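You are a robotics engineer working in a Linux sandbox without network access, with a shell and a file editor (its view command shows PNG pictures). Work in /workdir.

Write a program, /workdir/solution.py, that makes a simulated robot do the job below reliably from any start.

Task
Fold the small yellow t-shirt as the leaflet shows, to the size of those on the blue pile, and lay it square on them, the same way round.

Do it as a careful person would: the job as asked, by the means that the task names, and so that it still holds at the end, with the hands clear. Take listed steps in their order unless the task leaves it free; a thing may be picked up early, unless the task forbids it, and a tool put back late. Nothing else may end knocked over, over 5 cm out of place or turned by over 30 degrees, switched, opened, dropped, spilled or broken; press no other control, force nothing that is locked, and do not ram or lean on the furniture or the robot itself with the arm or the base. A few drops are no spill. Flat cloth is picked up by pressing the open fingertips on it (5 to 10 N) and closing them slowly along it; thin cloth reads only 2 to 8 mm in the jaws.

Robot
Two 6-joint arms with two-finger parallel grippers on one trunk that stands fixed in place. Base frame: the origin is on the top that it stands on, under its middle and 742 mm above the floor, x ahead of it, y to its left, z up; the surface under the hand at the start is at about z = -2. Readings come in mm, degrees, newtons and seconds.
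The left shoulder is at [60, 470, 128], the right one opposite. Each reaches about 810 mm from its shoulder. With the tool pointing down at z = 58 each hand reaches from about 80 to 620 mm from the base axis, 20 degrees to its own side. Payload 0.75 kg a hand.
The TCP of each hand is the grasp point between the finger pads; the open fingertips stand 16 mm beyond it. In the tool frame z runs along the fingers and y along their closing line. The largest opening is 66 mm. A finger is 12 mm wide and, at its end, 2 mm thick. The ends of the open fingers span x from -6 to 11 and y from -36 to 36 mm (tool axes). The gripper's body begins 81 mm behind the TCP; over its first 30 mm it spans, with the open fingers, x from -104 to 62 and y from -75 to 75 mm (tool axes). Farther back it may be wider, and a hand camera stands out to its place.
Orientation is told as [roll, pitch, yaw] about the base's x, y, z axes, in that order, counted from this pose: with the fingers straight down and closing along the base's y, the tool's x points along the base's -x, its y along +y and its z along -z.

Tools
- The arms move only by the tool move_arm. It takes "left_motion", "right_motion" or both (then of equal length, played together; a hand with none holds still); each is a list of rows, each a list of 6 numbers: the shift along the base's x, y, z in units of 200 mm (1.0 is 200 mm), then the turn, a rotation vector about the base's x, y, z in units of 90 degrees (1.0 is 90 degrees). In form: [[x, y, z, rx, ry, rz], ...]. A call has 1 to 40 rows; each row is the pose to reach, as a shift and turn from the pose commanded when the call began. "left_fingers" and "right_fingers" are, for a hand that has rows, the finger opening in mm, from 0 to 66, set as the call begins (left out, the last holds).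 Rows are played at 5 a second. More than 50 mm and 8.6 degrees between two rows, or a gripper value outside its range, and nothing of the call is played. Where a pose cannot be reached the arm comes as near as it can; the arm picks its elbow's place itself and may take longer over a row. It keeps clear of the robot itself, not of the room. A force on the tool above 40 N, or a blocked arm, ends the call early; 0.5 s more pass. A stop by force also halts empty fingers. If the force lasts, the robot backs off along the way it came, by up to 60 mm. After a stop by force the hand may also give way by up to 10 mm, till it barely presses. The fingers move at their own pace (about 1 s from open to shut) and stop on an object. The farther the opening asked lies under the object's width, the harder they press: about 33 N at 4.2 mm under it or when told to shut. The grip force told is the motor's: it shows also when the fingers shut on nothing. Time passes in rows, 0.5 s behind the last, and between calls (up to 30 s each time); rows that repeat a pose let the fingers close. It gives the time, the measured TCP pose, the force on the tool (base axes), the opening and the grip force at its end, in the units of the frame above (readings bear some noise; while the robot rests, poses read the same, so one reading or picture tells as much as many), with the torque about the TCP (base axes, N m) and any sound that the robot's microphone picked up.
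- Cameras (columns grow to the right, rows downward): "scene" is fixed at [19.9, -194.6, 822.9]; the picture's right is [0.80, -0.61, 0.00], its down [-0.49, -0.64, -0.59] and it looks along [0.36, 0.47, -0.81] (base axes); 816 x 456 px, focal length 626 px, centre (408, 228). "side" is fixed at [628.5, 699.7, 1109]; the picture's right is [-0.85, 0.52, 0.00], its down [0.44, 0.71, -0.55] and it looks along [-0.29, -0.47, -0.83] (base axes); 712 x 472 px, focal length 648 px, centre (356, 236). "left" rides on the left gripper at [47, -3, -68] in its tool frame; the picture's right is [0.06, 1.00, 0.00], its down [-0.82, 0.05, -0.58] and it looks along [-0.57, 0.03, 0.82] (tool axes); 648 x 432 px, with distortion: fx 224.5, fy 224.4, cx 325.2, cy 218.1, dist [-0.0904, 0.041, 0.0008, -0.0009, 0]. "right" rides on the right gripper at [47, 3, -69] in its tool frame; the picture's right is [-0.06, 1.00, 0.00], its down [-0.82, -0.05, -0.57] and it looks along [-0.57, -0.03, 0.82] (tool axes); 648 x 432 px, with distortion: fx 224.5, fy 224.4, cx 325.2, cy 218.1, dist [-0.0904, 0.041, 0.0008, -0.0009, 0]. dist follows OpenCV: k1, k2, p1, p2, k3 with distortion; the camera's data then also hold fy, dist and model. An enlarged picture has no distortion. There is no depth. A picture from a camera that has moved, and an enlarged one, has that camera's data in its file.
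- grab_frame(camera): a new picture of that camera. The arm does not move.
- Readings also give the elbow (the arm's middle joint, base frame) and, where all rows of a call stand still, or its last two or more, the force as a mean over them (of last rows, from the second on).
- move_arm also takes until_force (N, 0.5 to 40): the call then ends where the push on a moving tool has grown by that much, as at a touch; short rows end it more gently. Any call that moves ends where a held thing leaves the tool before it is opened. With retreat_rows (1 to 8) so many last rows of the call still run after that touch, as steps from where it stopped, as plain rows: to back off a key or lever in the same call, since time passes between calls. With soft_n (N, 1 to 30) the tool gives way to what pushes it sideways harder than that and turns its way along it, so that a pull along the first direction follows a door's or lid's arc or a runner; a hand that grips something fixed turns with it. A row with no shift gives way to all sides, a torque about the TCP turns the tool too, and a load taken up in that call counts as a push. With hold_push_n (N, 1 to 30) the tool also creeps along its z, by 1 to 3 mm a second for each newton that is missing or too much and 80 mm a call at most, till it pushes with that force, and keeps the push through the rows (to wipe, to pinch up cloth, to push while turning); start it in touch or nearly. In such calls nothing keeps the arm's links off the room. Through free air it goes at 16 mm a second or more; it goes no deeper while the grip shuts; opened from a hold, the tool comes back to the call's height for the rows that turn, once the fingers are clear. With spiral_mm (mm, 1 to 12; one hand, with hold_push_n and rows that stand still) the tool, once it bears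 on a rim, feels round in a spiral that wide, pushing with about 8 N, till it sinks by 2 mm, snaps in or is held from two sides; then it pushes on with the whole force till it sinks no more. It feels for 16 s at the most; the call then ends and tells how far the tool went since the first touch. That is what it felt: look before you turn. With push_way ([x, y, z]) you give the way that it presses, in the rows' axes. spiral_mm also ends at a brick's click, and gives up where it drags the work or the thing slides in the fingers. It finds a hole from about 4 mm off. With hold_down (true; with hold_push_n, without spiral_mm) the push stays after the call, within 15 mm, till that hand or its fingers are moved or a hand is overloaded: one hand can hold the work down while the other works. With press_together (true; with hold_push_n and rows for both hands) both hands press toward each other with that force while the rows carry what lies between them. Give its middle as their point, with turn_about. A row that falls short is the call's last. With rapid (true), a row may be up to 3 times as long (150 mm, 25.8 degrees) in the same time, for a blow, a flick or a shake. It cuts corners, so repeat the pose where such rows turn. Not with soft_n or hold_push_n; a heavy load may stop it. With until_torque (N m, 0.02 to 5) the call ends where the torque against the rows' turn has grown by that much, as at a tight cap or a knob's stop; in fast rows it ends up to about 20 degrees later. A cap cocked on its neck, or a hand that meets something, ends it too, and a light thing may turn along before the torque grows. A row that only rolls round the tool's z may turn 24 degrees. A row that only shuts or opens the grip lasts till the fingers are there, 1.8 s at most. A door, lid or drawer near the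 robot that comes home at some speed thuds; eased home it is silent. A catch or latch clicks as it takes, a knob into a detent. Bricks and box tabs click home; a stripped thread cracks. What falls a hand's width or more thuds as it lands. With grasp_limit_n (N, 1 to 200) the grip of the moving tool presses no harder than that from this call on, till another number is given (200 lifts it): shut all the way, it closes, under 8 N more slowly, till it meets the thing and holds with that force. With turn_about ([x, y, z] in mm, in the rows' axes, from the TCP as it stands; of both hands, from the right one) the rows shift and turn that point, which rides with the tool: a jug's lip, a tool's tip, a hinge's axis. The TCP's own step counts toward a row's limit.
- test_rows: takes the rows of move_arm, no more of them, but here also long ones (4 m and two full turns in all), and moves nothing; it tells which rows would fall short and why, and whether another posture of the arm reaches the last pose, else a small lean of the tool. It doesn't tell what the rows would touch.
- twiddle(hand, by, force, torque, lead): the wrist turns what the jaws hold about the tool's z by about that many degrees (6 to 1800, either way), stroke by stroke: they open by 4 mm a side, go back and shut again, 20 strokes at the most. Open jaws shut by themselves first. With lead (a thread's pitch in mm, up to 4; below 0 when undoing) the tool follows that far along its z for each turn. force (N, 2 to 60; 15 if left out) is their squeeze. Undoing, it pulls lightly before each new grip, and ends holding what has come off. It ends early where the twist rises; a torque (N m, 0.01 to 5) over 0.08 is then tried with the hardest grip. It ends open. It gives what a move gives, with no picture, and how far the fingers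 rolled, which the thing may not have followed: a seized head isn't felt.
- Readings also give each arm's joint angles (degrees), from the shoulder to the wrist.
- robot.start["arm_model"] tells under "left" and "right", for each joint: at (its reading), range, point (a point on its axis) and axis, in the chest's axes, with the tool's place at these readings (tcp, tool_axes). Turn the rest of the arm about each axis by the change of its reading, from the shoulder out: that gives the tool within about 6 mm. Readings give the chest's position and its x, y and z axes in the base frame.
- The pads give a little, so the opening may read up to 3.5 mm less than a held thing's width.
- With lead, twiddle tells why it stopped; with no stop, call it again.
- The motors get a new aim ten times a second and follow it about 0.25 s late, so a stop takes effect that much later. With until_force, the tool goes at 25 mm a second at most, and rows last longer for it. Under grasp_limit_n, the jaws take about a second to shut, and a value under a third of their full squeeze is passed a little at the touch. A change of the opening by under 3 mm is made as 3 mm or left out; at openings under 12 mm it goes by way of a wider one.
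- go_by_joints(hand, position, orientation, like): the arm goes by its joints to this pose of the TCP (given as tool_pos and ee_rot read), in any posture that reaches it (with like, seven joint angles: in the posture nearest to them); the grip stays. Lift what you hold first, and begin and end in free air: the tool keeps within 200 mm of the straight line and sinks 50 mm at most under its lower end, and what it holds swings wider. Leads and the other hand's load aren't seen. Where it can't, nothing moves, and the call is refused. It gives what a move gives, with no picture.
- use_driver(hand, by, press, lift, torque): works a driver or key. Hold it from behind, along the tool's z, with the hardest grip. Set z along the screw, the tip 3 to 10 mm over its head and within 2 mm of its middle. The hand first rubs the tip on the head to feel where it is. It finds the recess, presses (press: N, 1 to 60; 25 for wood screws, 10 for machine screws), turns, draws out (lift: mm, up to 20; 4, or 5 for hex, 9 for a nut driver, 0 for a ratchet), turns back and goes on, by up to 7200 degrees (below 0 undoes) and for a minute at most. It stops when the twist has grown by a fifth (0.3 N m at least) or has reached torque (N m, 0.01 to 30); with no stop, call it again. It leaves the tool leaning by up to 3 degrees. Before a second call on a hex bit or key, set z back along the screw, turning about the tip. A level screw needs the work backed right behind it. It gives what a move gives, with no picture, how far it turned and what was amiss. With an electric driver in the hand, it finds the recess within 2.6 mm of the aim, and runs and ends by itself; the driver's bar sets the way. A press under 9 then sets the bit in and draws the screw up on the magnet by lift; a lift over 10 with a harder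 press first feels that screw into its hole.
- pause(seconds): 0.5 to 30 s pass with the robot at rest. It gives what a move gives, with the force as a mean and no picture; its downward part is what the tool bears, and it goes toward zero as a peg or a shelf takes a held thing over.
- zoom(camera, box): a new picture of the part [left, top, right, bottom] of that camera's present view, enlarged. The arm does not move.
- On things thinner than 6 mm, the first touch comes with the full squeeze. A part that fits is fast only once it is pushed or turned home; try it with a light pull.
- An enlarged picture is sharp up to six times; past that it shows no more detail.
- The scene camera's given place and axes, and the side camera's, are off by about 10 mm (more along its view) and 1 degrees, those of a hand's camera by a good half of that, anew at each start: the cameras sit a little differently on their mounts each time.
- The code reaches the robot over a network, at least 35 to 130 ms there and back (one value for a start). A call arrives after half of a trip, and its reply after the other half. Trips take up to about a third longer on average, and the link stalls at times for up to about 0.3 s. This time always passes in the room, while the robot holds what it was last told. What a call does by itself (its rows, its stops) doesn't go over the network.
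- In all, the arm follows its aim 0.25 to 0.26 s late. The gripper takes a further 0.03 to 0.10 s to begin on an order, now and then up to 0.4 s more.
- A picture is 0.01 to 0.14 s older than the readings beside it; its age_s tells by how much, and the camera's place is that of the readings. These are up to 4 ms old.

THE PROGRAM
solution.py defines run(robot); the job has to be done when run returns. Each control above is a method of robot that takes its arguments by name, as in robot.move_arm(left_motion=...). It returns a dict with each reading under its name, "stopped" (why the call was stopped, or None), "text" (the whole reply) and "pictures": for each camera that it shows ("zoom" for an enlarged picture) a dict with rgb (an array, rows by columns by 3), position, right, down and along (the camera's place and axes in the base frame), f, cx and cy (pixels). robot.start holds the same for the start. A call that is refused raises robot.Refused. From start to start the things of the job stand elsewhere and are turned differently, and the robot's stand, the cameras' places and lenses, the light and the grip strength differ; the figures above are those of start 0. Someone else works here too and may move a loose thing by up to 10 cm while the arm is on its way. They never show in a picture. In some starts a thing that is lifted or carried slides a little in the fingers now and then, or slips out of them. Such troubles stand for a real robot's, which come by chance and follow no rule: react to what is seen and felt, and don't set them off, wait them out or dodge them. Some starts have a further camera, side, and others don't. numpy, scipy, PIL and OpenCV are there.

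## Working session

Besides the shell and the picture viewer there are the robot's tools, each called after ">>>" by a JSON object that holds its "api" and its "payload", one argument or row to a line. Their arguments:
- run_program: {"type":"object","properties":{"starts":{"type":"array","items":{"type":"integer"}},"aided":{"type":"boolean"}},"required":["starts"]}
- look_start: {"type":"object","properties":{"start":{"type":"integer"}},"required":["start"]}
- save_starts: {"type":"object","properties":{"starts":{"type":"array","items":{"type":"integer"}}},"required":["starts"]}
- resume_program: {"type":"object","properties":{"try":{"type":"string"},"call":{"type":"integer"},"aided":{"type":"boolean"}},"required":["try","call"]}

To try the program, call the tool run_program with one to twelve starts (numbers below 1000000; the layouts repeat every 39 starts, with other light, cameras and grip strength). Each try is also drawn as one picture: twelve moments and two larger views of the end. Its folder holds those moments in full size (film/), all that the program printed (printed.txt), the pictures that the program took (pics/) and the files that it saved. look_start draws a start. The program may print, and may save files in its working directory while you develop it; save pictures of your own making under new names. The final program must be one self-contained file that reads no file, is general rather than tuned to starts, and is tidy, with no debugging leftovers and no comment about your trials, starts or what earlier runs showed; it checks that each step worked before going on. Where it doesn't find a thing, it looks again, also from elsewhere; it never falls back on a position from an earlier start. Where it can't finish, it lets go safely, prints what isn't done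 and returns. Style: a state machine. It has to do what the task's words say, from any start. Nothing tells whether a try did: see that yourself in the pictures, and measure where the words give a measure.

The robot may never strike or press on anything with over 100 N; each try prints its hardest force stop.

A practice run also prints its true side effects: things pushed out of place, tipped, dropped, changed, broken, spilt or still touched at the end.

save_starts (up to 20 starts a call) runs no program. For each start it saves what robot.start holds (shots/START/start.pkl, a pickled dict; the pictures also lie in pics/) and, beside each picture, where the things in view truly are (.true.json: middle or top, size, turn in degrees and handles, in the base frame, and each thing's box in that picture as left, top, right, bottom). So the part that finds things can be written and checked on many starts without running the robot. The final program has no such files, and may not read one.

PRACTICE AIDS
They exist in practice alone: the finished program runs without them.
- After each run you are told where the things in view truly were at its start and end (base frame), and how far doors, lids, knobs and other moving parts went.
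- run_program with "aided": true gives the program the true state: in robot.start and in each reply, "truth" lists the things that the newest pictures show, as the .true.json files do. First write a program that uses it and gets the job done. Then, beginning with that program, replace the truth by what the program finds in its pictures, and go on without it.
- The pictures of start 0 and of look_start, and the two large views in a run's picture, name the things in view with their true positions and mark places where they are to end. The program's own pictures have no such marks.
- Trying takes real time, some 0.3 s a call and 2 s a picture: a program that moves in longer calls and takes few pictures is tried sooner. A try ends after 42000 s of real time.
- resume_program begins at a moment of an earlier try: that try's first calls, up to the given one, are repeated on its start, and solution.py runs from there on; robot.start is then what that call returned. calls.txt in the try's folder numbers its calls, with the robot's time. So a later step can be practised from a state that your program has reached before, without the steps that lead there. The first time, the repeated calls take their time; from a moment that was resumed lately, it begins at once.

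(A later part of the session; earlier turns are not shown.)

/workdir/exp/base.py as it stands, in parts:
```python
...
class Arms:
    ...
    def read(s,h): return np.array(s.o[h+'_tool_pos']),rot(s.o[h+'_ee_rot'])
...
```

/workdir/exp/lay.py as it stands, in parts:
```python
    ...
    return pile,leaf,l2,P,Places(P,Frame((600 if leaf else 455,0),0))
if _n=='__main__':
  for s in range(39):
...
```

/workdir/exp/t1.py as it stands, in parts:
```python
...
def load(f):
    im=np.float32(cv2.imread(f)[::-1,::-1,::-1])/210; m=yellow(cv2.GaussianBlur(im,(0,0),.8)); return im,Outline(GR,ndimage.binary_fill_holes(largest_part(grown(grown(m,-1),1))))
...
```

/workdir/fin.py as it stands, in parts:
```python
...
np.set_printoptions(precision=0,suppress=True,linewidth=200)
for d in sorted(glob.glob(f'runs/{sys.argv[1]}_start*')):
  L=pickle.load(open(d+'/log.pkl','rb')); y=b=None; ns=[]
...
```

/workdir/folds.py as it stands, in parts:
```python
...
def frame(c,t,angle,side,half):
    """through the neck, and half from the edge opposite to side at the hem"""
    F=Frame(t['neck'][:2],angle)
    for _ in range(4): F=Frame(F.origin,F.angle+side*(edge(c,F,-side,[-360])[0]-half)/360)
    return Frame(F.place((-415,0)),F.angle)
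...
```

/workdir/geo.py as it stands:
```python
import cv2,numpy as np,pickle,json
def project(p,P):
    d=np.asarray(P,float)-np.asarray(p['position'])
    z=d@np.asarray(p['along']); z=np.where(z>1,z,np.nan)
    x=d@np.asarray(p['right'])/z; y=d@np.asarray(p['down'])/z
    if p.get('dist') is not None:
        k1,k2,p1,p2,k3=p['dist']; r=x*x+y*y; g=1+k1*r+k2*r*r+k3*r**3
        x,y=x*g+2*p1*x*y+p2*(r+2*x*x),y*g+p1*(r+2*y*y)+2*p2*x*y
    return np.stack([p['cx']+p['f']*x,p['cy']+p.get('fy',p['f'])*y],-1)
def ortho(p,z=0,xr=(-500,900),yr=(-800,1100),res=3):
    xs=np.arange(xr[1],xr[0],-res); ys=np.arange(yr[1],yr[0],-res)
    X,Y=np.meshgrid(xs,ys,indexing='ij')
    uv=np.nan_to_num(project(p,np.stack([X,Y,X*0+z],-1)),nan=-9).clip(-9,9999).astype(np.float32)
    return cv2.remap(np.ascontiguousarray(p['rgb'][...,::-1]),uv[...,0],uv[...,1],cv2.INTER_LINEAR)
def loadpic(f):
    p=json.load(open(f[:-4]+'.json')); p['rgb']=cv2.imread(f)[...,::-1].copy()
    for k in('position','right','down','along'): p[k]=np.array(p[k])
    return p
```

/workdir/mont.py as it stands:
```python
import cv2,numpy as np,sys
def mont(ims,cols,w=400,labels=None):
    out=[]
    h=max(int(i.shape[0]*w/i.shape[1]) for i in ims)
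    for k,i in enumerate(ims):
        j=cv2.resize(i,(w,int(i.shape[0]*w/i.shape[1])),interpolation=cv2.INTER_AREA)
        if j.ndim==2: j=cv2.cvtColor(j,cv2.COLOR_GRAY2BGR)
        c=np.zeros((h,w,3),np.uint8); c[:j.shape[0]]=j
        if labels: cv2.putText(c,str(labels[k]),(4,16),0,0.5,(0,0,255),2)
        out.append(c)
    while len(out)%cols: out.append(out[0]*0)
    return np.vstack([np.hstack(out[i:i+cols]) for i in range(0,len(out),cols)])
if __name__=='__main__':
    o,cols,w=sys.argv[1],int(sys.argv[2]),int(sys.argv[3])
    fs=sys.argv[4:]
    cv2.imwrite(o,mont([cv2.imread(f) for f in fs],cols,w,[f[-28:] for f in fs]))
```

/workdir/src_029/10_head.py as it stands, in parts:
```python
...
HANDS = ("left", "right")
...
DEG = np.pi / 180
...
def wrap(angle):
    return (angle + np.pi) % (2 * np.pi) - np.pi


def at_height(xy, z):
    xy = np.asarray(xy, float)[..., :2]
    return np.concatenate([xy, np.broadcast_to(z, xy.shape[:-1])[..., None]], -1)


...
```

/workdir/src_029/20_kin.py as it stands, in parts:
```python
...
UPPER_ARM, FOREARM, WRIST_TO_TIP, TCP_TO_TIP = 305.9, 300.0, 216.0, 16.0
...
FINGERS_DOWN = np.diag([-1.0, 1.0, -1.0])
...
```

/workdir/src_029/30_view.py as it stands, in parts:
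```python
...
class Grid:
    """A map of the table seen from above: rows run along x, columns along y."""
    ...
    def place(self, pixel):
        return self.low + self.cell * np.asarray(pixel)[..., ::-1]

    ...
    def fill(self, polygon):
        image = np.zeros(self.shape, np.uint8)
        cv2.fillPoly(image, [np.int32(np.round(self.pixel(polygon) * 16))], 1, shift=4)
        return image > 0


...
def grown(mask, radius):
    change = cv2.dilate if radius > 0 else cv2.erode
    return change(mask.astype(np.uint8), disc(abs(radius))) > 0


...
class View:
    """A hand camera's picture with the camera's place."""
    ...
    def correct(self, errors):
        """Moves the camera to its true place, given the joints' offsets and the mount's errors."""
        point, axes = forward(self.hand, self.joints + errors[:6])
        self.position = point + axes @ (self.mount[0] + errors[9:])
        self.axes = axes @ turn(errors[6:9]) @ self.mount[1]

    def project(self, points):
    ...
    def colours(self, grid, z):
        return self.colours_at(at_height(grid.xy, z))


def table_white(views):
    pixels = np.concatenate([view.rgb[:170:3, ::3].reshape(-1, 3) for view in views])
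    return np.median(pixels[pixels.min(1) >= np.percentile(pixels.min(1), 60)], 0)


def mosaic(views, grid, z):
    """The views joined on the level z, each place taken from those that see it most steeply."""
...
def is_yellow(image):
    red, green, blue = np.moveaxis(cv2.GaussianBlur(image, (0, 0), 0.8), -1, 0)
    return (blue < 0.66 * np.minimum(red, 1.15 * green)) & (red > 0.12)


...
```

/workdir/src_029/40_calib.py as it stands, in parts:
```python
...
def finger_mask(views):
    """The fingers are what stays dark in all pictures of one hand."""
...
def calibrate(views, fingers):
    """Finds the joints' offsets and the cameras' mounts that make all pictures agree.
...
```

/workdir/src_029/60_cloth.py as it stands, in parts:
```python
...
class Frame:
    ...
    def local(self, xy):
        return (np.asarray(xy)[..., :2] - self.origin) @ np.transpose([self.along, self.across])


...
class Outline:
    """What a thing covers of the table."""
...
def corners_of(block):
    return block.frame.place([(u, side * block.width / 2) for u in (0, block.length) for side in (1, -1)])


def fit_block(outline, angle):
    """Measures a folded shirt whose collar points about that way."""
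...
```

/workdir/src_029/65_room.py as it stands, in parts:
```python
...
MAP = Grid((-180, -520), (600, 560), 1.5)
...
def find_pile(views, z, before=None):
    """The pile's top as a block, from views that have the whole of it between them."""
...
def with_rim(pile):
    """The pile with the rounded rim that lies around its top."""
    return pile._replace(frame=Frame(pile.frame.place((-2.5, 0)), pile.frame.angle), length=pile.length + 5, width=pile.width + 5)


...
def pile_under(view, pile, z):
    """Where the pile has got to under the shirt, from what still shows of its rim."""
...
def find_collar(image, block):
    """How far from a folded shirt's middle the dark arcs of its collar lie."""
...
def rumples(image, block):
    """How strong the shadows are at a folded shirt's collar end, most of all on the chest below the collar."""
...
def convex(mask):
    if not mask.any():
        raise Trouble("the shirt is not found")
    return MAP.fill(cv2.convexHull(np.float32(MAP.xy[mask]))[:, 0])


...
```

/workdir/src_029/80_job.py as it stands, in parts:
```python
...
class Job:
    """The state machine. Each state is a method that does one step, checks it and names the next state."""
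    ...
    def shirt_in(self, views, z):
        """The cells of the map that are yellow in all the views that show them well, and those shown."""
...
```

View /workdir/runs/029_start1647/film.png

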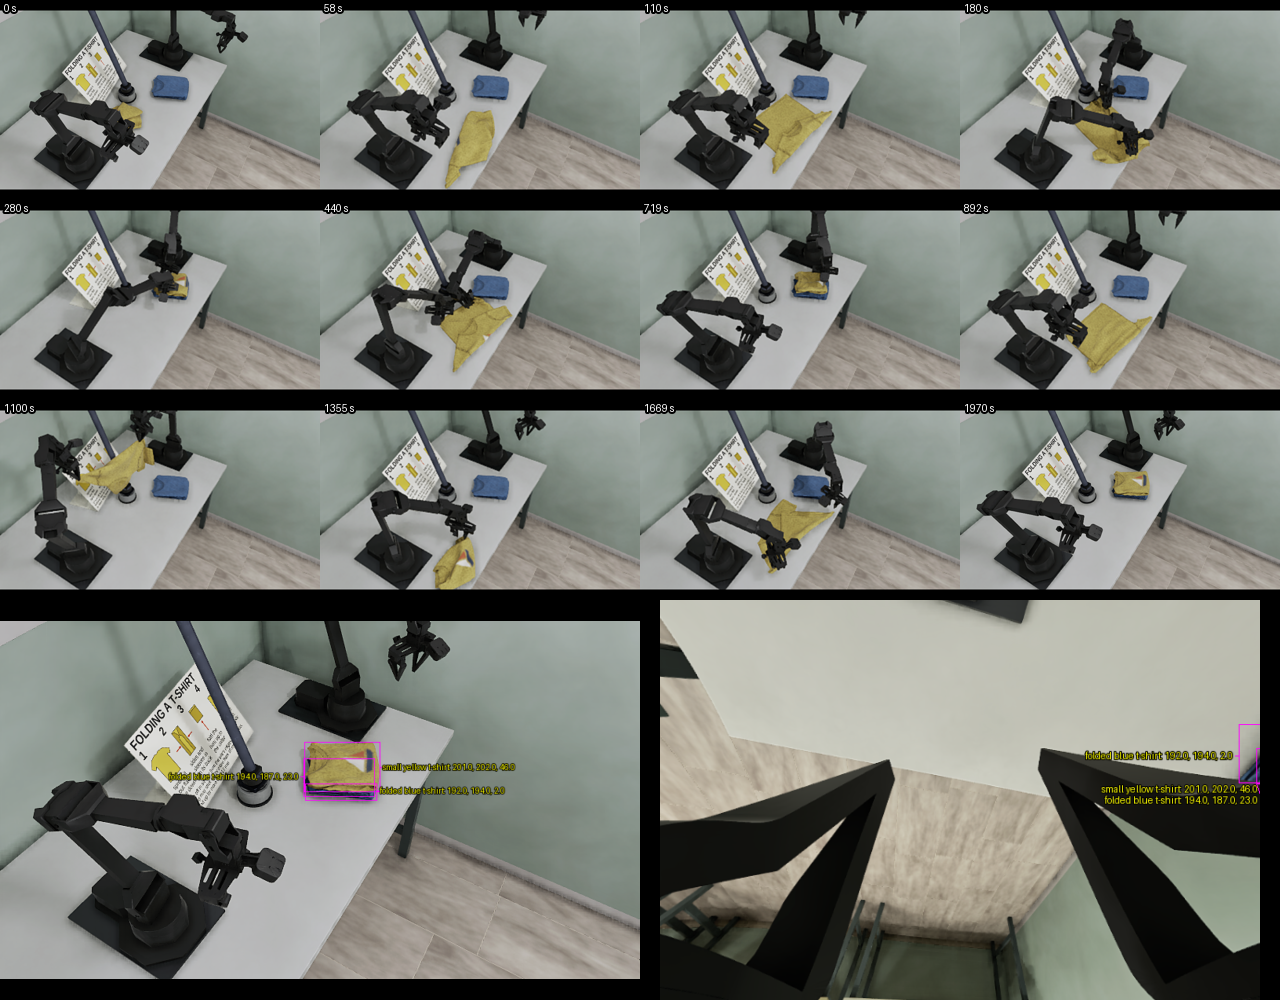

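```bash
cd /workdir && cat dev.py | head -60; cat src/20_kin.py | sed -n 1,103p; cat runs/029_start1636/printed.txt; ls runs/029_start1636/pics | head -12; python3 - <<'EOF'
import json
print(open('/workdir/shots/0/pics/'+sorted(f for f in __import__('os').listdir('/workdir/shots/0/pics') if 'true' in f)[0]).read()[:2500])
EOF
```

```text
import glob,pickle,json,sys,time
for _f in sorted(glob.glob('/workdir/src/[0-9]*.py')): exec(compile(open(_f).read(),_f,'exec'))
from geo import loadpic
from mont import mont
np.set_printoptions(precision=1,suppress=True,linewidth=220)
def oldviews(run):
    L=pickle.load(open(run+'/log.pkl','rb')); fs=sorted(f for f in glob.glob(run+'/pics/*.png') if '/000' not in f); V=[];k=0
    for l in L:
        if l[0]=='move': o=l[1]
        elif l[0]=='pic':
            k+=1
            if l[1] in HANDS: V.append(View(l[1],loadpic(fs[k-1]),o))
    return V
def runviews(run):
    "all hand views of a run: {call number: View}, calibration, truth"
    L=pickle.load(open(run+'/log.pkl','rb')); cal=pickle.load(open(run+'/cal.pkl','rb')); V={}
    for n,(name,kw,o) in enumerate(L,1):
        if name=='move_arm': last=o
        elif name=='grab_frame' and kw['camera'] in HANDS:
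            h=kw['camera']; v=View(h,{**o['pictures'][h],'rgb':cv2.imread(f'{run}/c{n:03d}_{h}.png')[...,::-1]},last); v.correct(cal[0][h]); v.clear=~grown(cal[2][h],4); v.white=cal[1][h]; V[n]=v
    from tr import truth
    return V,cal,truth(int(run.split('start')[-1].split('_')[0])%39)

# ---------------------------------------------------------------- the arms' geometry

SHOULDER = {hand: np.array([60.0, 470.0 * SIDE[hand], 128.0]) for hand in HANDS}
UPPER_ARM, FOREARM, WRIST_TO_TIP, TCP_TO_TIP = 305.9, 300.0, 216.0, 16.0
JOINT_LOW = np.array([-170, -88, 25, -165, 8, -168]) * DEG
JOINT_HIGH = np.array([170, 79, 162, 165, 123, 168]) * DEG
WRIST_STOPS, PITCH_MARGIN = np.array([172, 121, 172]) * DEG, np.array([0, 0, 0, 0, 2.5, 0]) * DEG
FINGERS_DOWN = np.diag([-1.0, 1.0, -1.0])
OPEN = 66.0


def spin(axis, angle):
    """Turns (one or many) about the x, y or z axis, given as 0, 1 or 2."""
    one, two = (axis + 1) % 3, (axis + 2) % 3
    matrix = np.zeros(np.shape(angle) + (3, 3))
    matrix[..., axis, axis] = 1
    matrix[..., one, one] = matrix[..., two, two] = np.cos(angle)
    matrix[..., two, one], matrix[..., one, two] = np.sin(angle), -np.sin(angle)
    return matrix


def tool_axes(yaw, lean=0.0, toward=0.0):
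    """Fingers down at this yaw, then leaned so that they point toward that bearing."""
    return spin(2, toward) @ spin(1, -lean) @ spin(2, yaw - toward) @ FINGERS_DOWN


def links(hand, q):
    """Elbow, wrist and tool axes for the joints q: swivel, shoulder, elbow, roll, pitch, roll."""
    q = np.moveaxis(q, -1, 0)
    upper = spin(2, q[0]) @ spin(1, q[1])
    fore = upper @ spin(1, q[2])
    elbow = SHOULDER[hand] + UPPER_ARM * upper[..., 2]
    return elbow, elbow + FOREARM * fore[..., 2], fore @ spin(2, q[3]) @ spin(1, q[4]) @ spin(2, q[5])


def forward(hand, q):
    _, wrist, axes = links(hand, q)
    return wrist + WRIST_TO_TIP * axes[..., 2], axes


def inverse(hand, point, axes):
    """Joint angles (elbow up) for one pose or many; out of reach the elbow comes out just past its limit."""
    w = point - WRIST_TO_TIP * axes[..., 2] - SHOULDER[hand]
    swivel = np.arctan2(w[..., 1], w[..., 0])
    bend = (norm(w) ** 2 - UPPER_ARM ** 2 - FOREARM ** 2) / (2 * UPPER_ARM * FOREARM)
    elbow = np.arccos(np.clip(bend, -1, np.cos(JOINT_LOW[2] - 0.06)))
    shoulder = (np.arctan2(norm(w[..., :2]), w[..., 2])
                - np.arctan2(FOREARM * np.sin(elbow), UPPER_ARM + FOREARM * np.cos(elbow)))
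    m = spin(1, -shoulder - elbow) @ spin(2, -swivel) @ axes
    return np.stack([swivel, shoulder, elbow, np.arctan2(m[..., 1, 2], m[..., 0, 2]),
                     np.arccos(np.clip(m[..., 2, 2], -1, 1)),
                     np.arctan2(m[..., 2, 1], -m[..., 2, 0])], -1)


def shifted(hand, q, shift, offsets=0.0):
    """The joints that move the fingertips by this much; at a joint's limit the tool turns a little."""
    point, axes = forward(hand, q)
    exact, low, high = inverse(hand, point + shift, axes), JOINT_LOW + offsets, JOINT_HIGH + offsets
    if ((exact > low) & (exact < high)).all() and abs(exact - q).max() < 1:
        return exact

    def misfit(x):
        reached, turned = forward(hand, x)
        return np.r_[reached - point - shift, 30 * turn_between(axes, turned), 10 * (x - q)]

    return least_squares(misfit, np.clip(q, low, high), bounds=(low, high), max_nfev=15).x


def azimuth(hand, point):
    return bearing(np.asarray(point)[:2] - SHOULDER[hand][:2])


def read_pose(reply, hand):
    axes = Rotation.from_euler("xyz", reply[hand + "_ee_rot"], degrees=True).as_matrix() @ FINGERS_DOWN
    return np.array(reply[hand + "_tool_pos"]) + TCP_TO_TIP * axes[:, 2], axes



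# Balls that cover the gripper: x, y, z from the fingertips' middle, share of the opening in y, radius.
GRIPPER = np.array([[2, 3, -10, 0.5, 9], [2, -3, -10, -0.5, 9], [0, 7, -42, 0.5, 16],
                    [0, -7, -42, -0.5, 16], [0, 10, -80, 0.5, 24], [0, -10, -80, -0.5, 24],
                    [0, 52, -110, 0, 30], [0, -52, -110, 0, 30], [47, 0, -92, 0, 22],
                    [-82, 10, -125, 0, 33], [-82, -10, -125, 0, 33], [-40, 0, -150, 0, 26],
                    [0, 0, -150, 0, 42], [0, 0, -216, 0, 42]])
ALONG_LINK = np.array([0.0, 0.2, 0.4, 0.6, 0.8])[:, None]
RADII = np.r_[GRIPPER[:, 4], [40] * 9]


def body(hand, q, opening):
    """Middles of the balls that cover the gripper, the forearm and the upper arm."""
    elbow, wrist, axes = links(hand, q)
    elbow, wrist = elbow[..., None, :], wrist[..., None, :]
    local = GRIPPER[:, :3] + np.outer(GRIPPER[:, 3], [0, opening, 0]) + WRIST_TO_TIP * UP
    return np.concatenate([wrist + local @ np.swapaxes(axes, -1, -2), elbow + ALONG_LINK * (wrist - elbow),
                           elbow + ALONG_LINK[1:] * (SHOULDER[hand] - elbow)], -2)


def gap_between(balls, others):
    """The least distance between two arms' balls (one set or many)."""
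    squares = ((balls ** 2).sum(-1)[..., None] + (others ** 2).sum(-1)[..., None, :]
               - 2 * balls @ np.swapaxes(others, -1, -2))
    return (np.sqrt(np.maximum(squares, 0)) - RADII[:, None] - RADII).min((-2, -1))
The shirt lies folded on the pile.
000_left.json
000_left.png
000_right.json
000_right.png
000_scene.json
000_scene.png
000_side.json
000_side.png
002_left.json
002_left.png
003_right.json
003_right.png
{"time_s": 0.0, "things": [{"name": "small yellow t-shirt", "centre": [314.0, 142.0, 20.0], "corners": [[411.0, 195.0, 8.0], [235.0, 244.0, 3.0], [209.0, 102.0, 13.0], [337.0, 50.0, 14.0]], "top_z": 63.0, "own_corners": [[269.0, 109.0, 1.0], [317.0, 149.0, 0.0], [359.0, 88.0, -1.0], [247.0, 245.0, -1.0]], "lies_open": 0.22, "neck": [351.0, 186.0, 0.0], "box": [-2, -28, 211, 161]}, {"name": "folded blue t-shirt", "centre": [251.0, -131.0, 29.0], "size": [189.0, 229.0, 21.0], "yaw": -92.0, "tilt": 0, "foot_top_z": [19.0, 39.0], "box": [-42, 94, -27, 110]}, {"name": "folded blue t-shirt", "centre": [249.0, -141.0, 8.0], "size": [189.0, 229.0, 21.0], "yaw": -95.0, "tilt": 0, "foot_top_z": [-4.0, 20.0], "box": [-46, 77, -19, 105]}, {"name": "leaflet", "centre": [580.0, 76.0, 131.0], "size": [420.0, 193.0, 265.0], "yaw": -99.0, "tilt": 0, "foot_top_z": [-2.0, 263.0], "box": [-55, 172, 259, 397]}]}
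```

>>> {"api": "save_starts", "payload": {
  "starts": [1636,1637,1638,1639,1640,1641,1642,1643,1644,1645,1646,1647]
}}

```text
shots/1636: start.pkl, pics/000_scene.true.json, pics/000_right.true.json, pics/000_left.true.json, pics/000_side.true.json
shots/1637: start.pkl, pics/000_scene.true.json, pics/000_right.true.json, pics/000_left.true.json, pics/000_side.true.json
shots/1638: start.pkl, pics/000_scene.true.json, pics/000_right.true.json, pics/000_left.true.json, pics/000_side.true.json
shots/1639: start.pkl, pics/000_scene.true.json, pics/000_right.true.json, pics/000_left.true.json, pics/000_side.true.json
shots/1640: start.pkl, pics/000_scene.true.json, pics/000_right.true.json, pics/000_left.true.json, pics/000_side.true.json
shots/1641: start.pkl, pics/000_scene.true.json, pics/000_right.true.json, pics/000_left.true.json, pics/000_side.true.json
shots/1642: start.pkl, pics/000_scene.true.json, pics/000_right.true.json, pics/000_left.true.json, pics/000_side.true.json
shots/1643: start.pkl, pics/000_scene.true.json, pics/000_right.true.json, pics/000_left.true.json, pics/000_side.true.json
shots/1644: start.pkl, pics/000_scene.true.json, pics/000_right.true.json, pics/000_left.true.json, pics/000_side.true.json
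shots/1645: start.pkl, pics/000_scene.true.json, pics/000_right.true.json, pics/000_left.true.json, pics/000_side.true.json
shots/1646: start.pkl, pics/000_scene.true.json, pics/000_right.true.json, pics/000_left.true.json, pics/000_side.true.json
shots/1647: start.pkl, pics/000_scene.true.json, pics/000_right.true.json, pics/000_left.true.json, pics/000_side.true.json
```

```bash
cd /workdir && cat > clean.py <<'EOF'
# views of a clean run, calibrated offline
exec(open('/workdir/dev.py').read())
import os
def cleanviews(run,s):
    d=f'/workdir/runs/{run}_start{s}'; st=pickle.load(open(f'/workdir/shots/{s}/start.pkl','rb'))
    mount={h:View(h,st['pictures'][h],st).mount for h in HANDS}
    fs=sorted((int(os.path.basename(f).split('_')[0]),f) for f in glob.glob(d+'/pics/*.png') if '/000_' not in f)
    def mk(f):
        h='left' if 'left' in f else 'right'; p=json.load(open(f[:-3]+'json')); p['rgb']=cv2.imread(f)[...,::-1]
        A=np.column_stack([p[k] for k in ('right','down','along')]); ax=Rotation.from_matrix(A@mount[h][1].T).as_matrix(); pt=np.array(p['position'])-ax@mount[h][0]
        return View(h,p,{h+'_tool_pos':pt-TCP_TO_TIP*ax[:,2],h+'_ee_rot':Rotation.from_matrix(ax@FINGERS_DOWN).as_euler('xyz',degrees=True)})
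    V={n:mk(f) for n,f in fs}
    if not os.path.exists(d+'/cal.pkl'):
        vs=list(V.values())[:16]; F={};W={}
        for h in HANDS:
            own=[v for v in vs if v.hand==h]; F[h],W[h]=finger_mask(own),table_white(own)
            for v in own: v.clear,v.white=~grown(F[h],3),W[h]
        E,pts=calibrate(vs,F); pickle.dump((E,W,F,pts),open(d+'/cal.pkl','wb'))
    E,W,F,pts=pickle.load(open(d+'/cal.pkl','rb'))
    for v in V.values(): v.correct(E[v.hand]); v.clear=~grown(F[v.hand],4); v.white=W[v.hand]
    T=[t for f in glob.glob(f'/workdir/shots/{s}/pics/*.true.json') for t in json.load(open(f))['things'] if 'blue' in t['name']]
    return V,max(T,key=lambda t:t['centre'][2])
class _J: leaflet=None
EOF
cat > ver.py <<'EOF'
exec(open('/workdir/clean.py').read())
run=sys.argv[1]; ims=[]
for d in sorted(glob.glob(f'runs/{run}_start*')):
    s=int(d.split('start')[1]); V,b=cleanviews(run,s); top=b['foot_top_z'][1]; ks=list(V)
    p0=find_pile([V[k] for k in ks[:16]],top); p0=find_pile([V[ks[16]]],top,p0) or p0
    v=V[ks[-1]]
    for k in ks[::-1]:
        if k-1 not in V and k+1 not in V: v=V[k]; break
    pile=None
    for k in ks[::-1]:
        if k-1 not in V and k+1 not in V:
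            try: pile=find_pile([V[k]],top,p0)
            except Trouble: pile=None
            if pile and pile.dent<15 and not is_yellow(V[k].colours(MAP,top)[0])[MAP.fill(corners_of(pile))].mean()>.1: break
    pile=with_rim(pile_under(v,pile,top)); z=top+20
    cl=Outline(MAP,convex(Job.shirt_in(_J,[v],z)[0])); im=mosaic([v],MAP,z); pk=fit_block(cl,pile.frame.angle)
    off=pile.frame.local(corners_of(pk))-pile.frame.local(corners_of(pile))
    print(s,'true pile',b['size'][:2],'seen %d x %d'%(pile.length,pile.width),'shirt %d x %d bulge %d'%(pk.length,pk.width,pk.bulge),'turn %d'%(wrap(pk.frame.angle-pile.frame.angle)/DEG),'corners off',np.int_(off.round()).tolist(),'collar',find_collar(im,pk),'rumple %.3f'%rumples(im,pk))
    uu,vv=np.meshgrid(np.arange(150,-150,-.72),np.arange(135,-135,-.72),indexing='ij'); P=pile.frame.place(np.stack([uu+pile.length/2,vv],-1))
    c=cv2.remap(v.rgb,np.float32(v.project(at_height(P,z))),None,cv2.INTER_CUBIC)[...,::-1].copy()
    cv2.rectangle(c,(int((135-pile.width/2)/.72),int((150-pile.length/2)/.72)),(int((135+pile.width/2)/.72),int((150+pile.length/2)/.72)),(0,0,255),1)
    cv2.putText(c,str(s),(3,16),0,.6,(0,0,255),2); ims.append(c)
while len(ims)%4: ims.append(ims[0]*0)
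cv2.imwrite('v/a.png',np.vstack([np.hstack(ims[i:i+4]) for i in range(0,len(ims),4)]))
EOF
python3 ver.py 029
```

```text
1636 true pile [189.0, 229.0] seen 219 x 181 shirt 213 x 169 bulge 4 turn 0 corners off [[5, -8], [4, 4], [-2, -9], [-3, 3]] collar -2 rumple 0.086
1637 true pile [189.0, 229.0] seen 217 x 179 shirt 206 x 180 bulge 1 turn 2 corners off [[1, -4], [8, -5], [-10, 5], [-2, 4]] collar -12 rumple 0.106
1638 true pile [189.0, 229.0] seen 217 x 179 shirt 204 x 194 bulge 6 turn 1 corners off [[3, 2], [9, -13], [-11, 9], [-5, -6]] collar -16 rumple 0.134
1639 true pile [189.0, 229.0] seen 217 x 179 shirt 205 x 174 bulge 4 turn 0 corners off [[6, -7], [8, -2], [-6, -5], [-4, -1]] collar 6 rumple 0.112
1640 true pile [189.0, 229.0] seen 216 x 178 shirt 209 x 175 bulge 4 turn 0 corners off [[6, -3], [4, -1], [-1, -5], [-3, -3]] collar 4 rumple 0.099
1641 true pile [189.0, 229.0] seen 220 x 181 shirt 212 x 182 bulge 2 turn 2 corners off [[-1, -6], [7, -7], [-9, 3], [-1, 2]] collar -14 rumple 0.113
1642 true pile [189.0, 229.0] seen 217 x 178 shirt 207 x 186 bulge 2 turn 0 corners off [[4, 7], [5, -2], [-5, 8], [-4, 0]] collar 8 rumple 0.133
1643 true pile [189.0, 229.0] seen 217 x 178 shirt 213 x 184 bulge 5 turn 0 corners off [[7, 0], [6, -6], [3, -2], [1, -8]] collar 2 rumple 0.078
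1644 true pile [189.0, 229.0] seen 217 x 178 shirt 214 x 176 bulge 2 turn -2 corners off [[9, 2], [2, 4], [6, -7], [-1, -5]] collar -20 rumple 0.096
1645 true pile [189.0, 229.0] seen 225 x 152 shirt 208 x 187 bulge 2 turn 7 corners off [[-7, -10], [19, -44], [-26, 18], [0, -15]] collar -6 rumple 0.103
1646 true pile [189.0, 229.0] seen 217 x 177 shirt 211 x 184 bulge 4 turn 4 corners off [[-4, -6], [10, -13], [-11, 11], [4, 3]] collar 2 rumple 0.187
1647 true pile [189.0, 229.0] seen 216 x 177 shirt 218 x 184 bulge 2 turn 1 corners off [[-5, -2], [0, -10], [-3, 3], [2, -4]] collar -18 rumple 0.088
```

View /workdir/v/a.png

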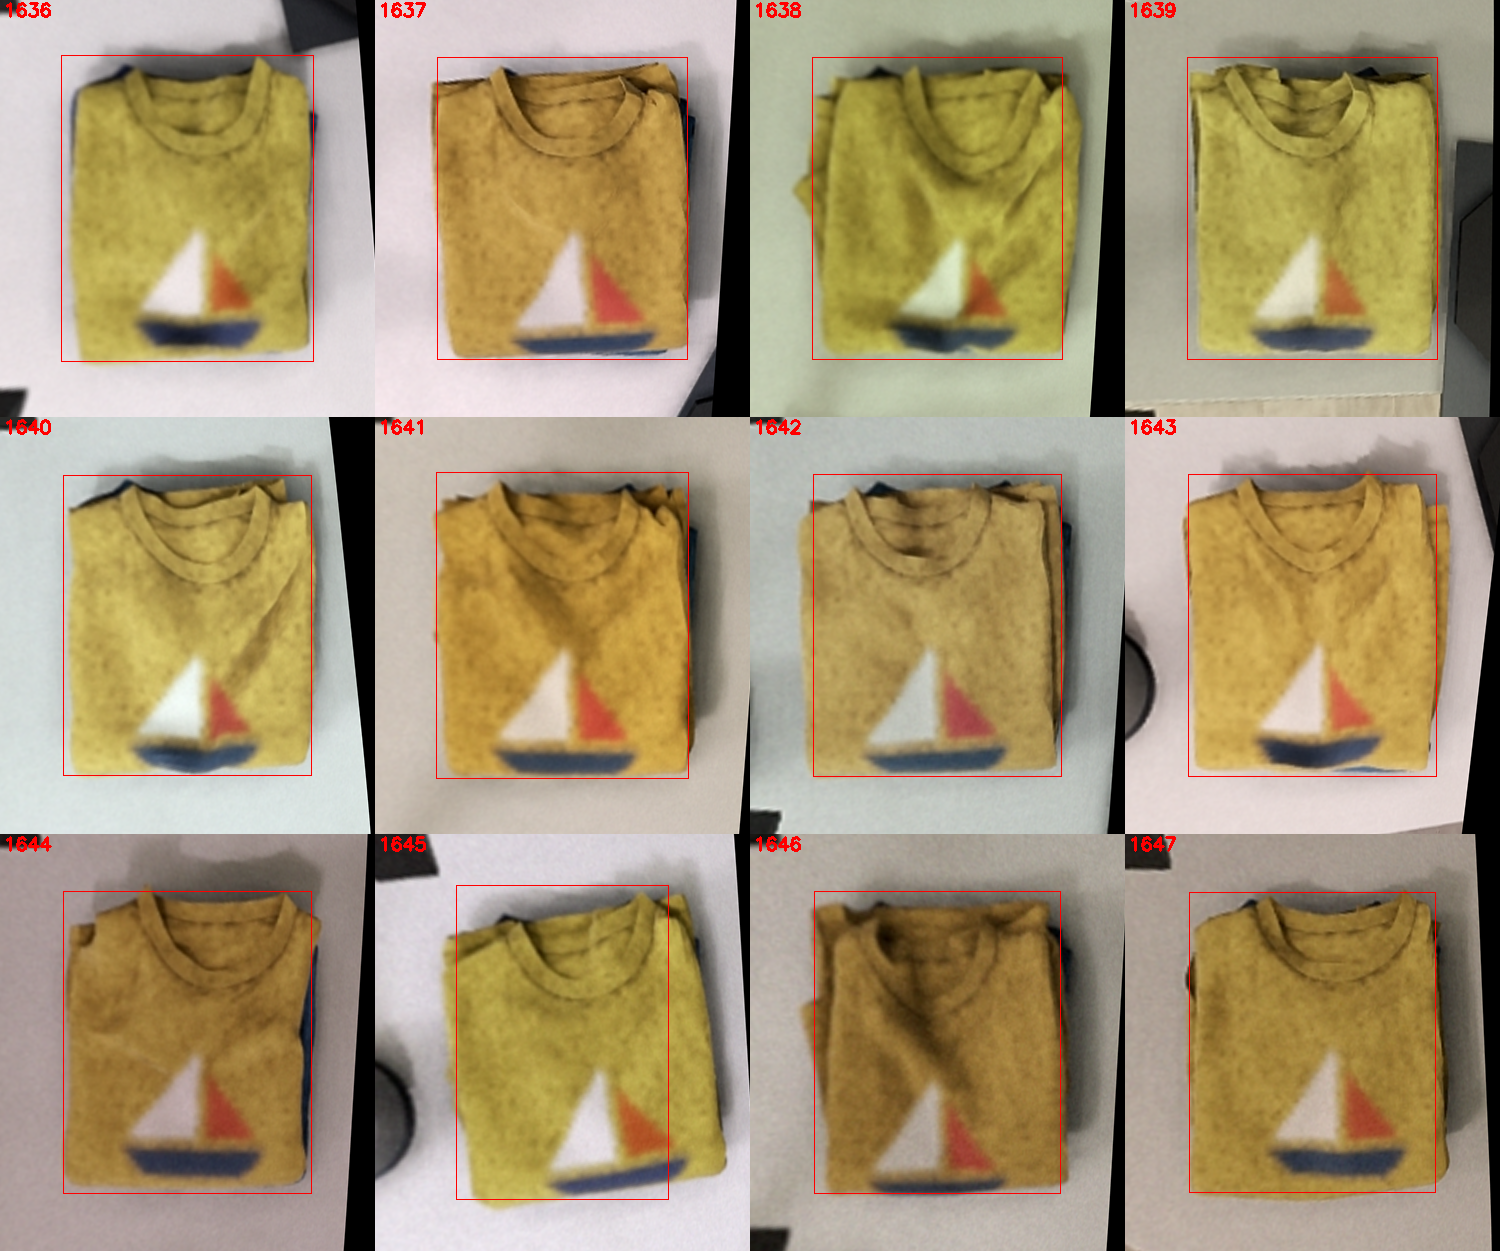

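```bash
cd /workdir && ls runs/029_start1645/film runs/029_start1645; python3 -c "
import cv2,glob
for f in sorted(glob.glob('runs/029_start1645/film/*'))[-2:]: print(f,cv2.imread(f).shape)"
cat > ends.py <<'EOF'
import cv2,glob,sys,json,numpy as np
ims=[]
for d in sorted(glob.glob(f'runs/{sys.argv[1]}_start*')):
    im=cv2.imread(sorted(glob.glob(d+'/film/*.png'))[-1]); big=cv2.imread(d+'/film.png')[600:,:640].astype(int)
    m=(big[...,0]>200)&(big[...,2]>200)&(big[...,1]<90); ys,xs=np.nonzero(m); rows=np.nonzero(big.sum((1,2))>3000)[0]
    k=im.shape[0]/(rows[-1]-rows[0]+1); cols=np.nonzero(big.sum((0,2))>3000)[0]
    if len(xs)==0: print(d); continue
    cx,cy=((xs.min()+xs.max())/2-cols[0])*k,((ys.min()+ys.max())/2-rows[0])*k
    p=json.load(open(d+'/pics/000_scene.json')); s=d.split('start')[1]
    T=[t for f in glob.glob(f'shots/{int(s)%39}/pics/*.true.json') for t in json.load(open(f))['things'] if 'blue' in t['name']]; c=np.array(max(T,key=lambda t:t['centre'][2])['centre'])+[0,0,15]
    l=(c-p['position'])@np.column_stack([p[k] for k in('right','down','along')]); cx,cy=l[:2]/l[2]*p['f']+[p['cx'],p['cy']]; r=165*p['f']/l[2]
    M=np.array([[200/r,0,200-cx*200/r],[0,200/r,170-cy*200/r]]); c=cv2.warpAffine(im,M,(400,340),flags=cv2.INTER_CUBIC); cv2.putText(c,s,(3,16),0,.6,(0,0,255),2); ims.append(c)
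while len(ims)%4: ims.append(ims[0]*0)
cv2.imwrite('v/b.png',np.vstack([np.hstack(ims[i:i+4]) for i in range(0,len(ims),4)]))
EOF
python3 ends.py 029
```

```text
runs/029_start1645:
cal.pkl
calls.txt
film
film.png
pics
printed.txt
solution.py

runs/029_start1645/film:
00_0s.png
01_22s.png
02_42s.png
03_65s.png
04_88s.png
05_107s.png
06_142s.png
07_167s.png
08_202s.png
09_240s.png
10_283s.png
11_323s.png
runs/029_start1645/film/10_283s.png (400, 640, 3)
runs/029_start1645/film/11_323s.png (400, 640, 3)
runs/029_start1639
```

View /workdir/v/b.png

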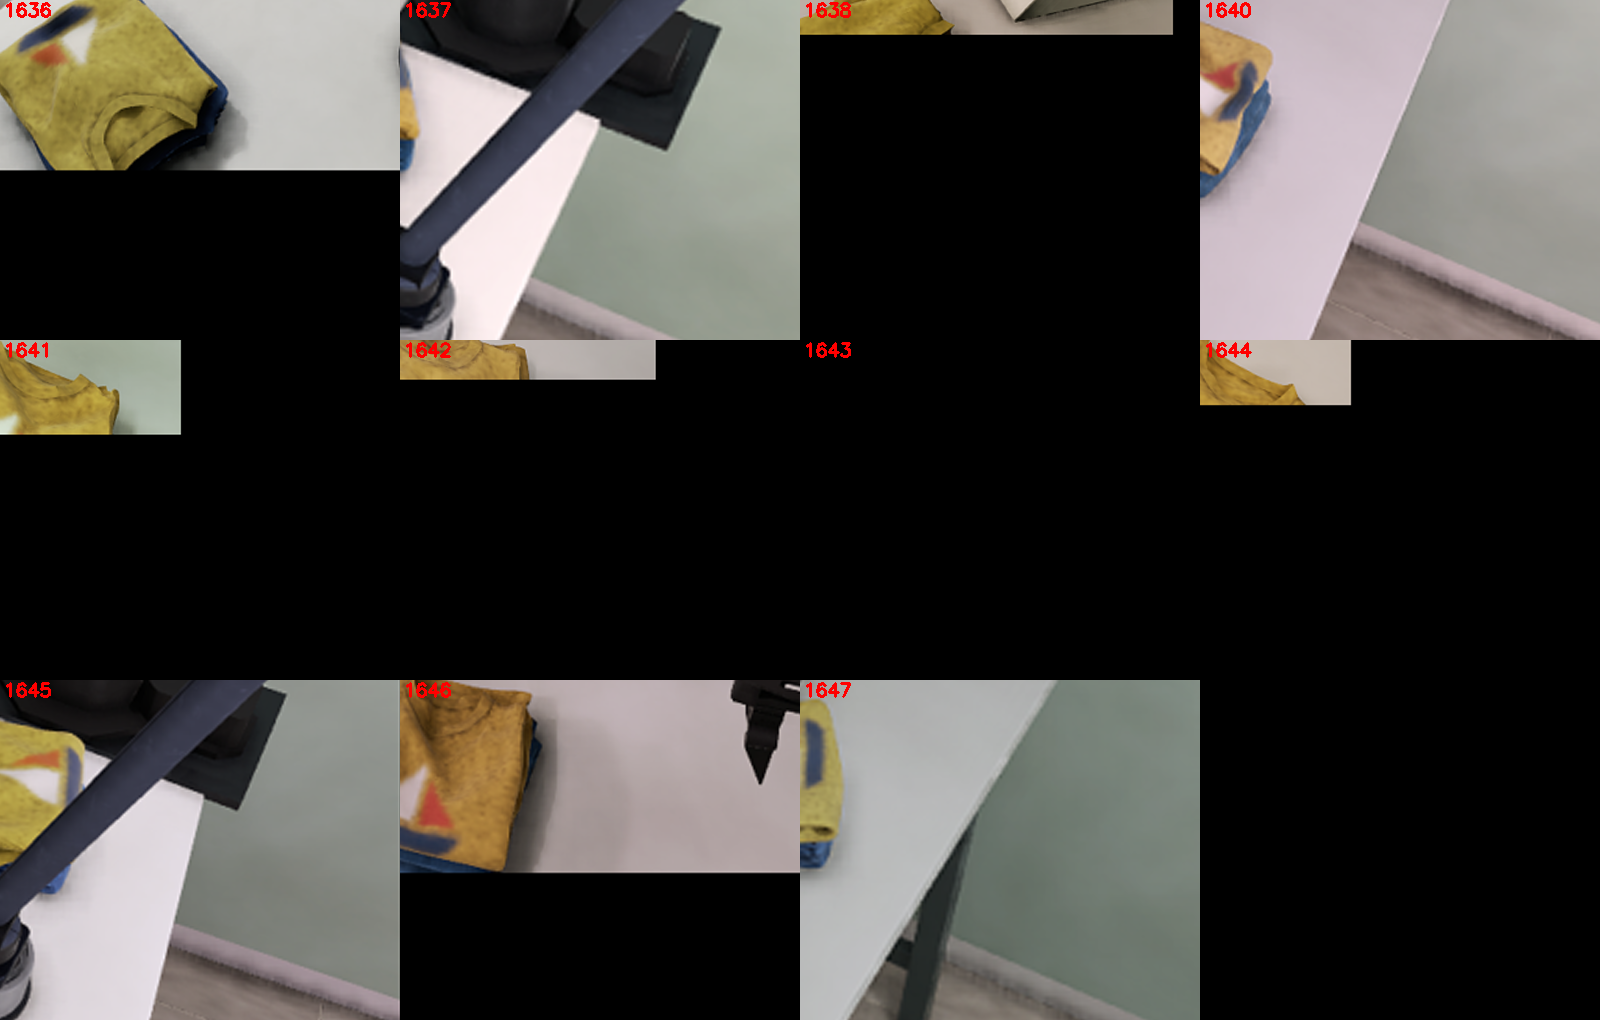

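```bash
cd /workdir && cat > ends.py <<'EOF'
import cv2,glob,sys,json,numpy as np
ims=[]
for d in sorted(glob.glob(f'runs/{sys.argv[1]}_start*')):
    im=cv2.imread(sorted(glob.glob(d+'/film/*.png'))[-1]); k=im.shape[1]/cv2.imread(d+'/pics/000_scene.png').shape[1]
    p=json.load(open(d+'/pics/000_scene.json')); s=d.split('start')[1]
    T=[t for f in glob.glob(f'shots/{int(s)%39}/pics/*.true.json') for t in json.load(open(f))['things'] if 'blue' in t['name']]; c=np.array(max(T,key=lambda t:t['centre'][2])['centre'])+[0,0,15]
    l=(c-p['position'])@np.column_stack([p[k] for k in('right','down','along')]); cx,cy=k*(l[:2]/l[2]*p['f']+[p['cx'],p['cy']]); r=k*165*p['f']/l[2]
    M=np.array([[200/r,0,200-cx*200/r],[0,200/r,180-cy*200/r]]); c=cv2.warpAffine(im,M,(400,360),flags=cv2.INTER_CUBIC); cv2.putText(c,s,(3,16),0,.6,(0,0,255),2); ims.append(c)
while len(ims)%4: ims.append(ims[0]*0)
cv2.imwrite('v/b.png',np.vstack([np.hstack(ims[i:i+4]) for i in range(0,len(ims),4)]))
EOF
python3 ends.py 029
```

```text
(no output)
```

View /workdir/v/b.png

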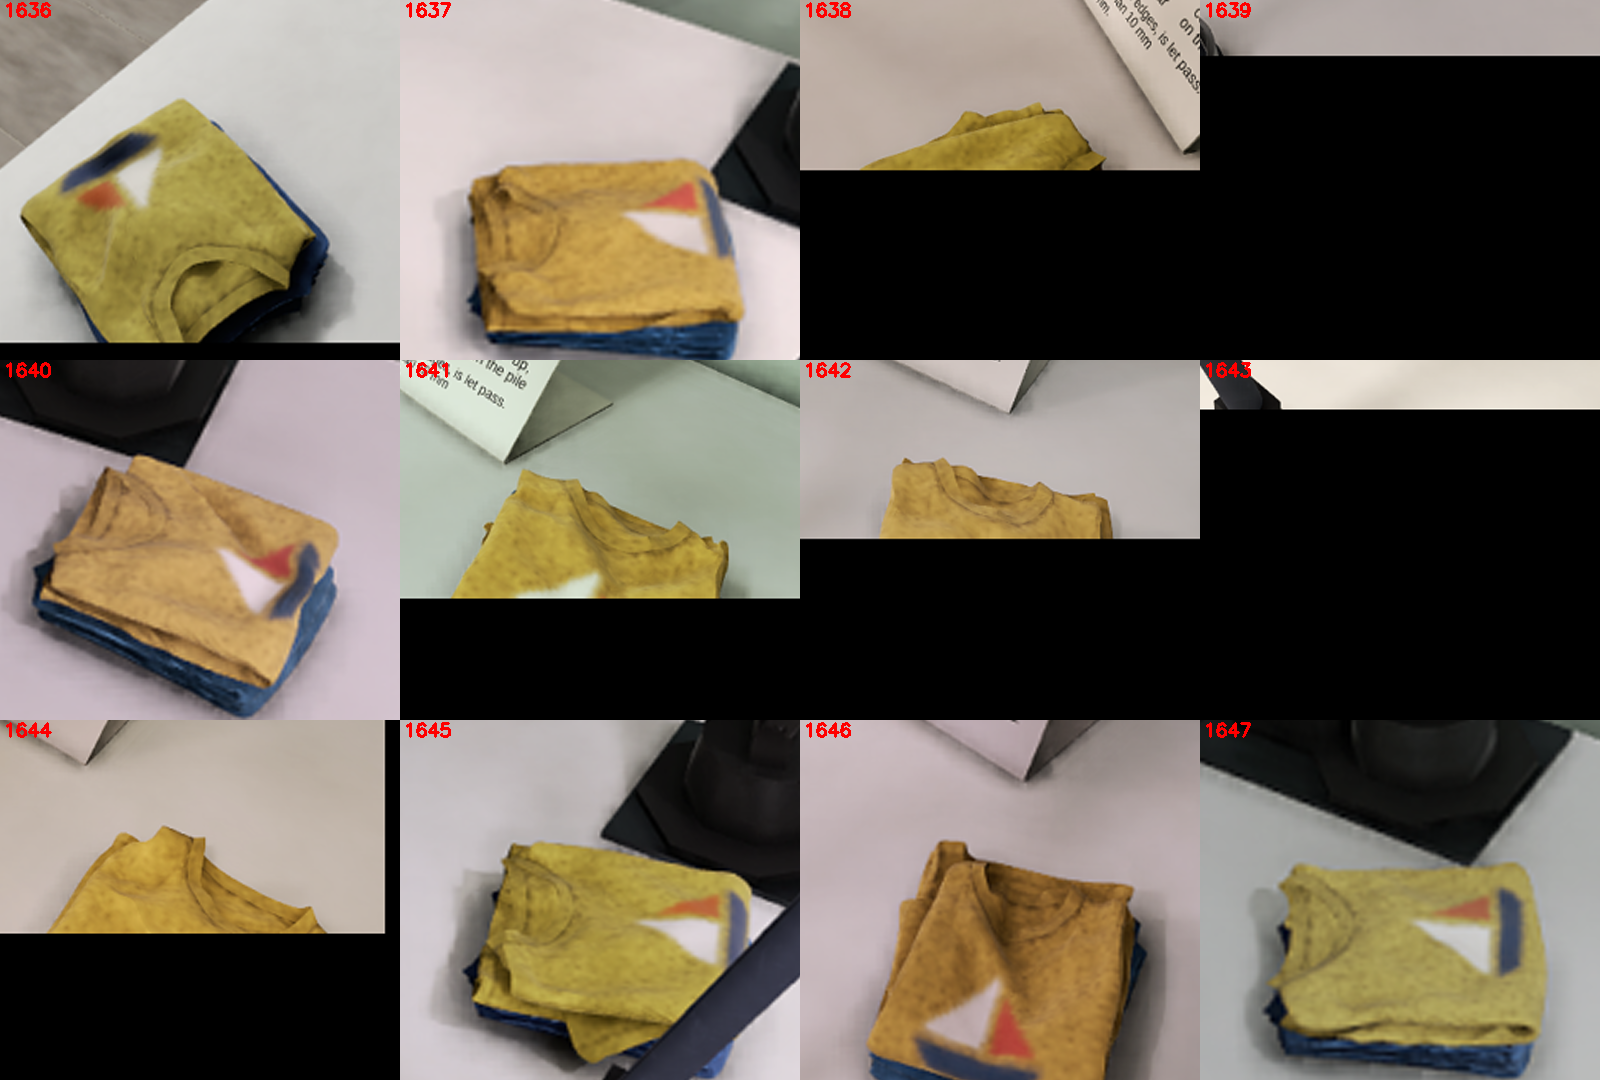

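```bash
cd /workdir && cat > story.py <<'EOF'
# story.py RUN START [from] [to] : every look of a clean run
exec(open('/workdir/clean.py').read())
def looks(V):
    ks=list(V)[16:]; G=[]
    for k in ks:
        if G and G[-1][-1]==k-1: G[-1].append(k)
        else: G.append([k])
    return G
if __name__=='__main__':
    run,s=sys.argv[1],int(sys.argv[2]); lo,hi=(map(int,sys.argv[3:5]) if len(sys.argv)>3 else (0,9999)); V,b=cleanviews(run,s); ims=[]
    G=[g for g in looks(V) if lo<=g[0]<=hi]; cols=int(np.ceil((len(G)*1.1)**.5)); W=1700//cols; g2=Grid((-120,-400),(560,440),840/W)
    for g in G:
        im=mosaic([V[k] for k in g],g2,5 if len(g)>1 else 55); c=np.uint8(np.clip(im[::-1,::-1,::-1]*210,0,255)).copy(); cv2.putText(c,str(g[0]),(2,12),0,.45,(0,0,255)); ims.append(c)
    while len(ims)%cols: ims.append(ims[0]*0)
    cv2.imwrite('v/a.png',np.vstack([np.hstack(ims[i:i+cols]) for i in range(0,len(ims),cols)]))
EOF
python3 story.py 029 1645; sed -n 590,612p src/80_job.py
```

```text
    def neck(self, frame):
        """How far to the side of this frame, which lies at the hem, the neck is; None if its notch does not show."""
        aside, likeness = find_neck(self.sight.cloth, frame)
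        return aside if likeness > 0.72 and self.overhang() < 25 else None

    def overhang(self):
        """How far the collar reaches beyond the table's edge."""
        return self.far_edge.local(self.hem.place((SHIRT_LENGTH, 0)))[0]

    def middle_line(self):
        """Where across the hem's frame the strip is to have its middle, near the hem and at the sleeves.

        The first crease is laid a little farther in, since it rolls outward when the shirt is drawn along.
        """
        if not self.folded:
            return -2 * self.pile_side(), (self.neck(self.hem) or 0.0) - 8 * self.pile_side()
        side = self.folded[0]
        u, v = self.hem.local(self.sight.cloth.rim).T
        return [side * np.clip((side * v)[abs(u - at) < 15].max(initial=0) - self.pile.width / 2 + less, -25, 25)
                for at, less in ((50, 4), (335, 1))]

    def fold_side(self):
```

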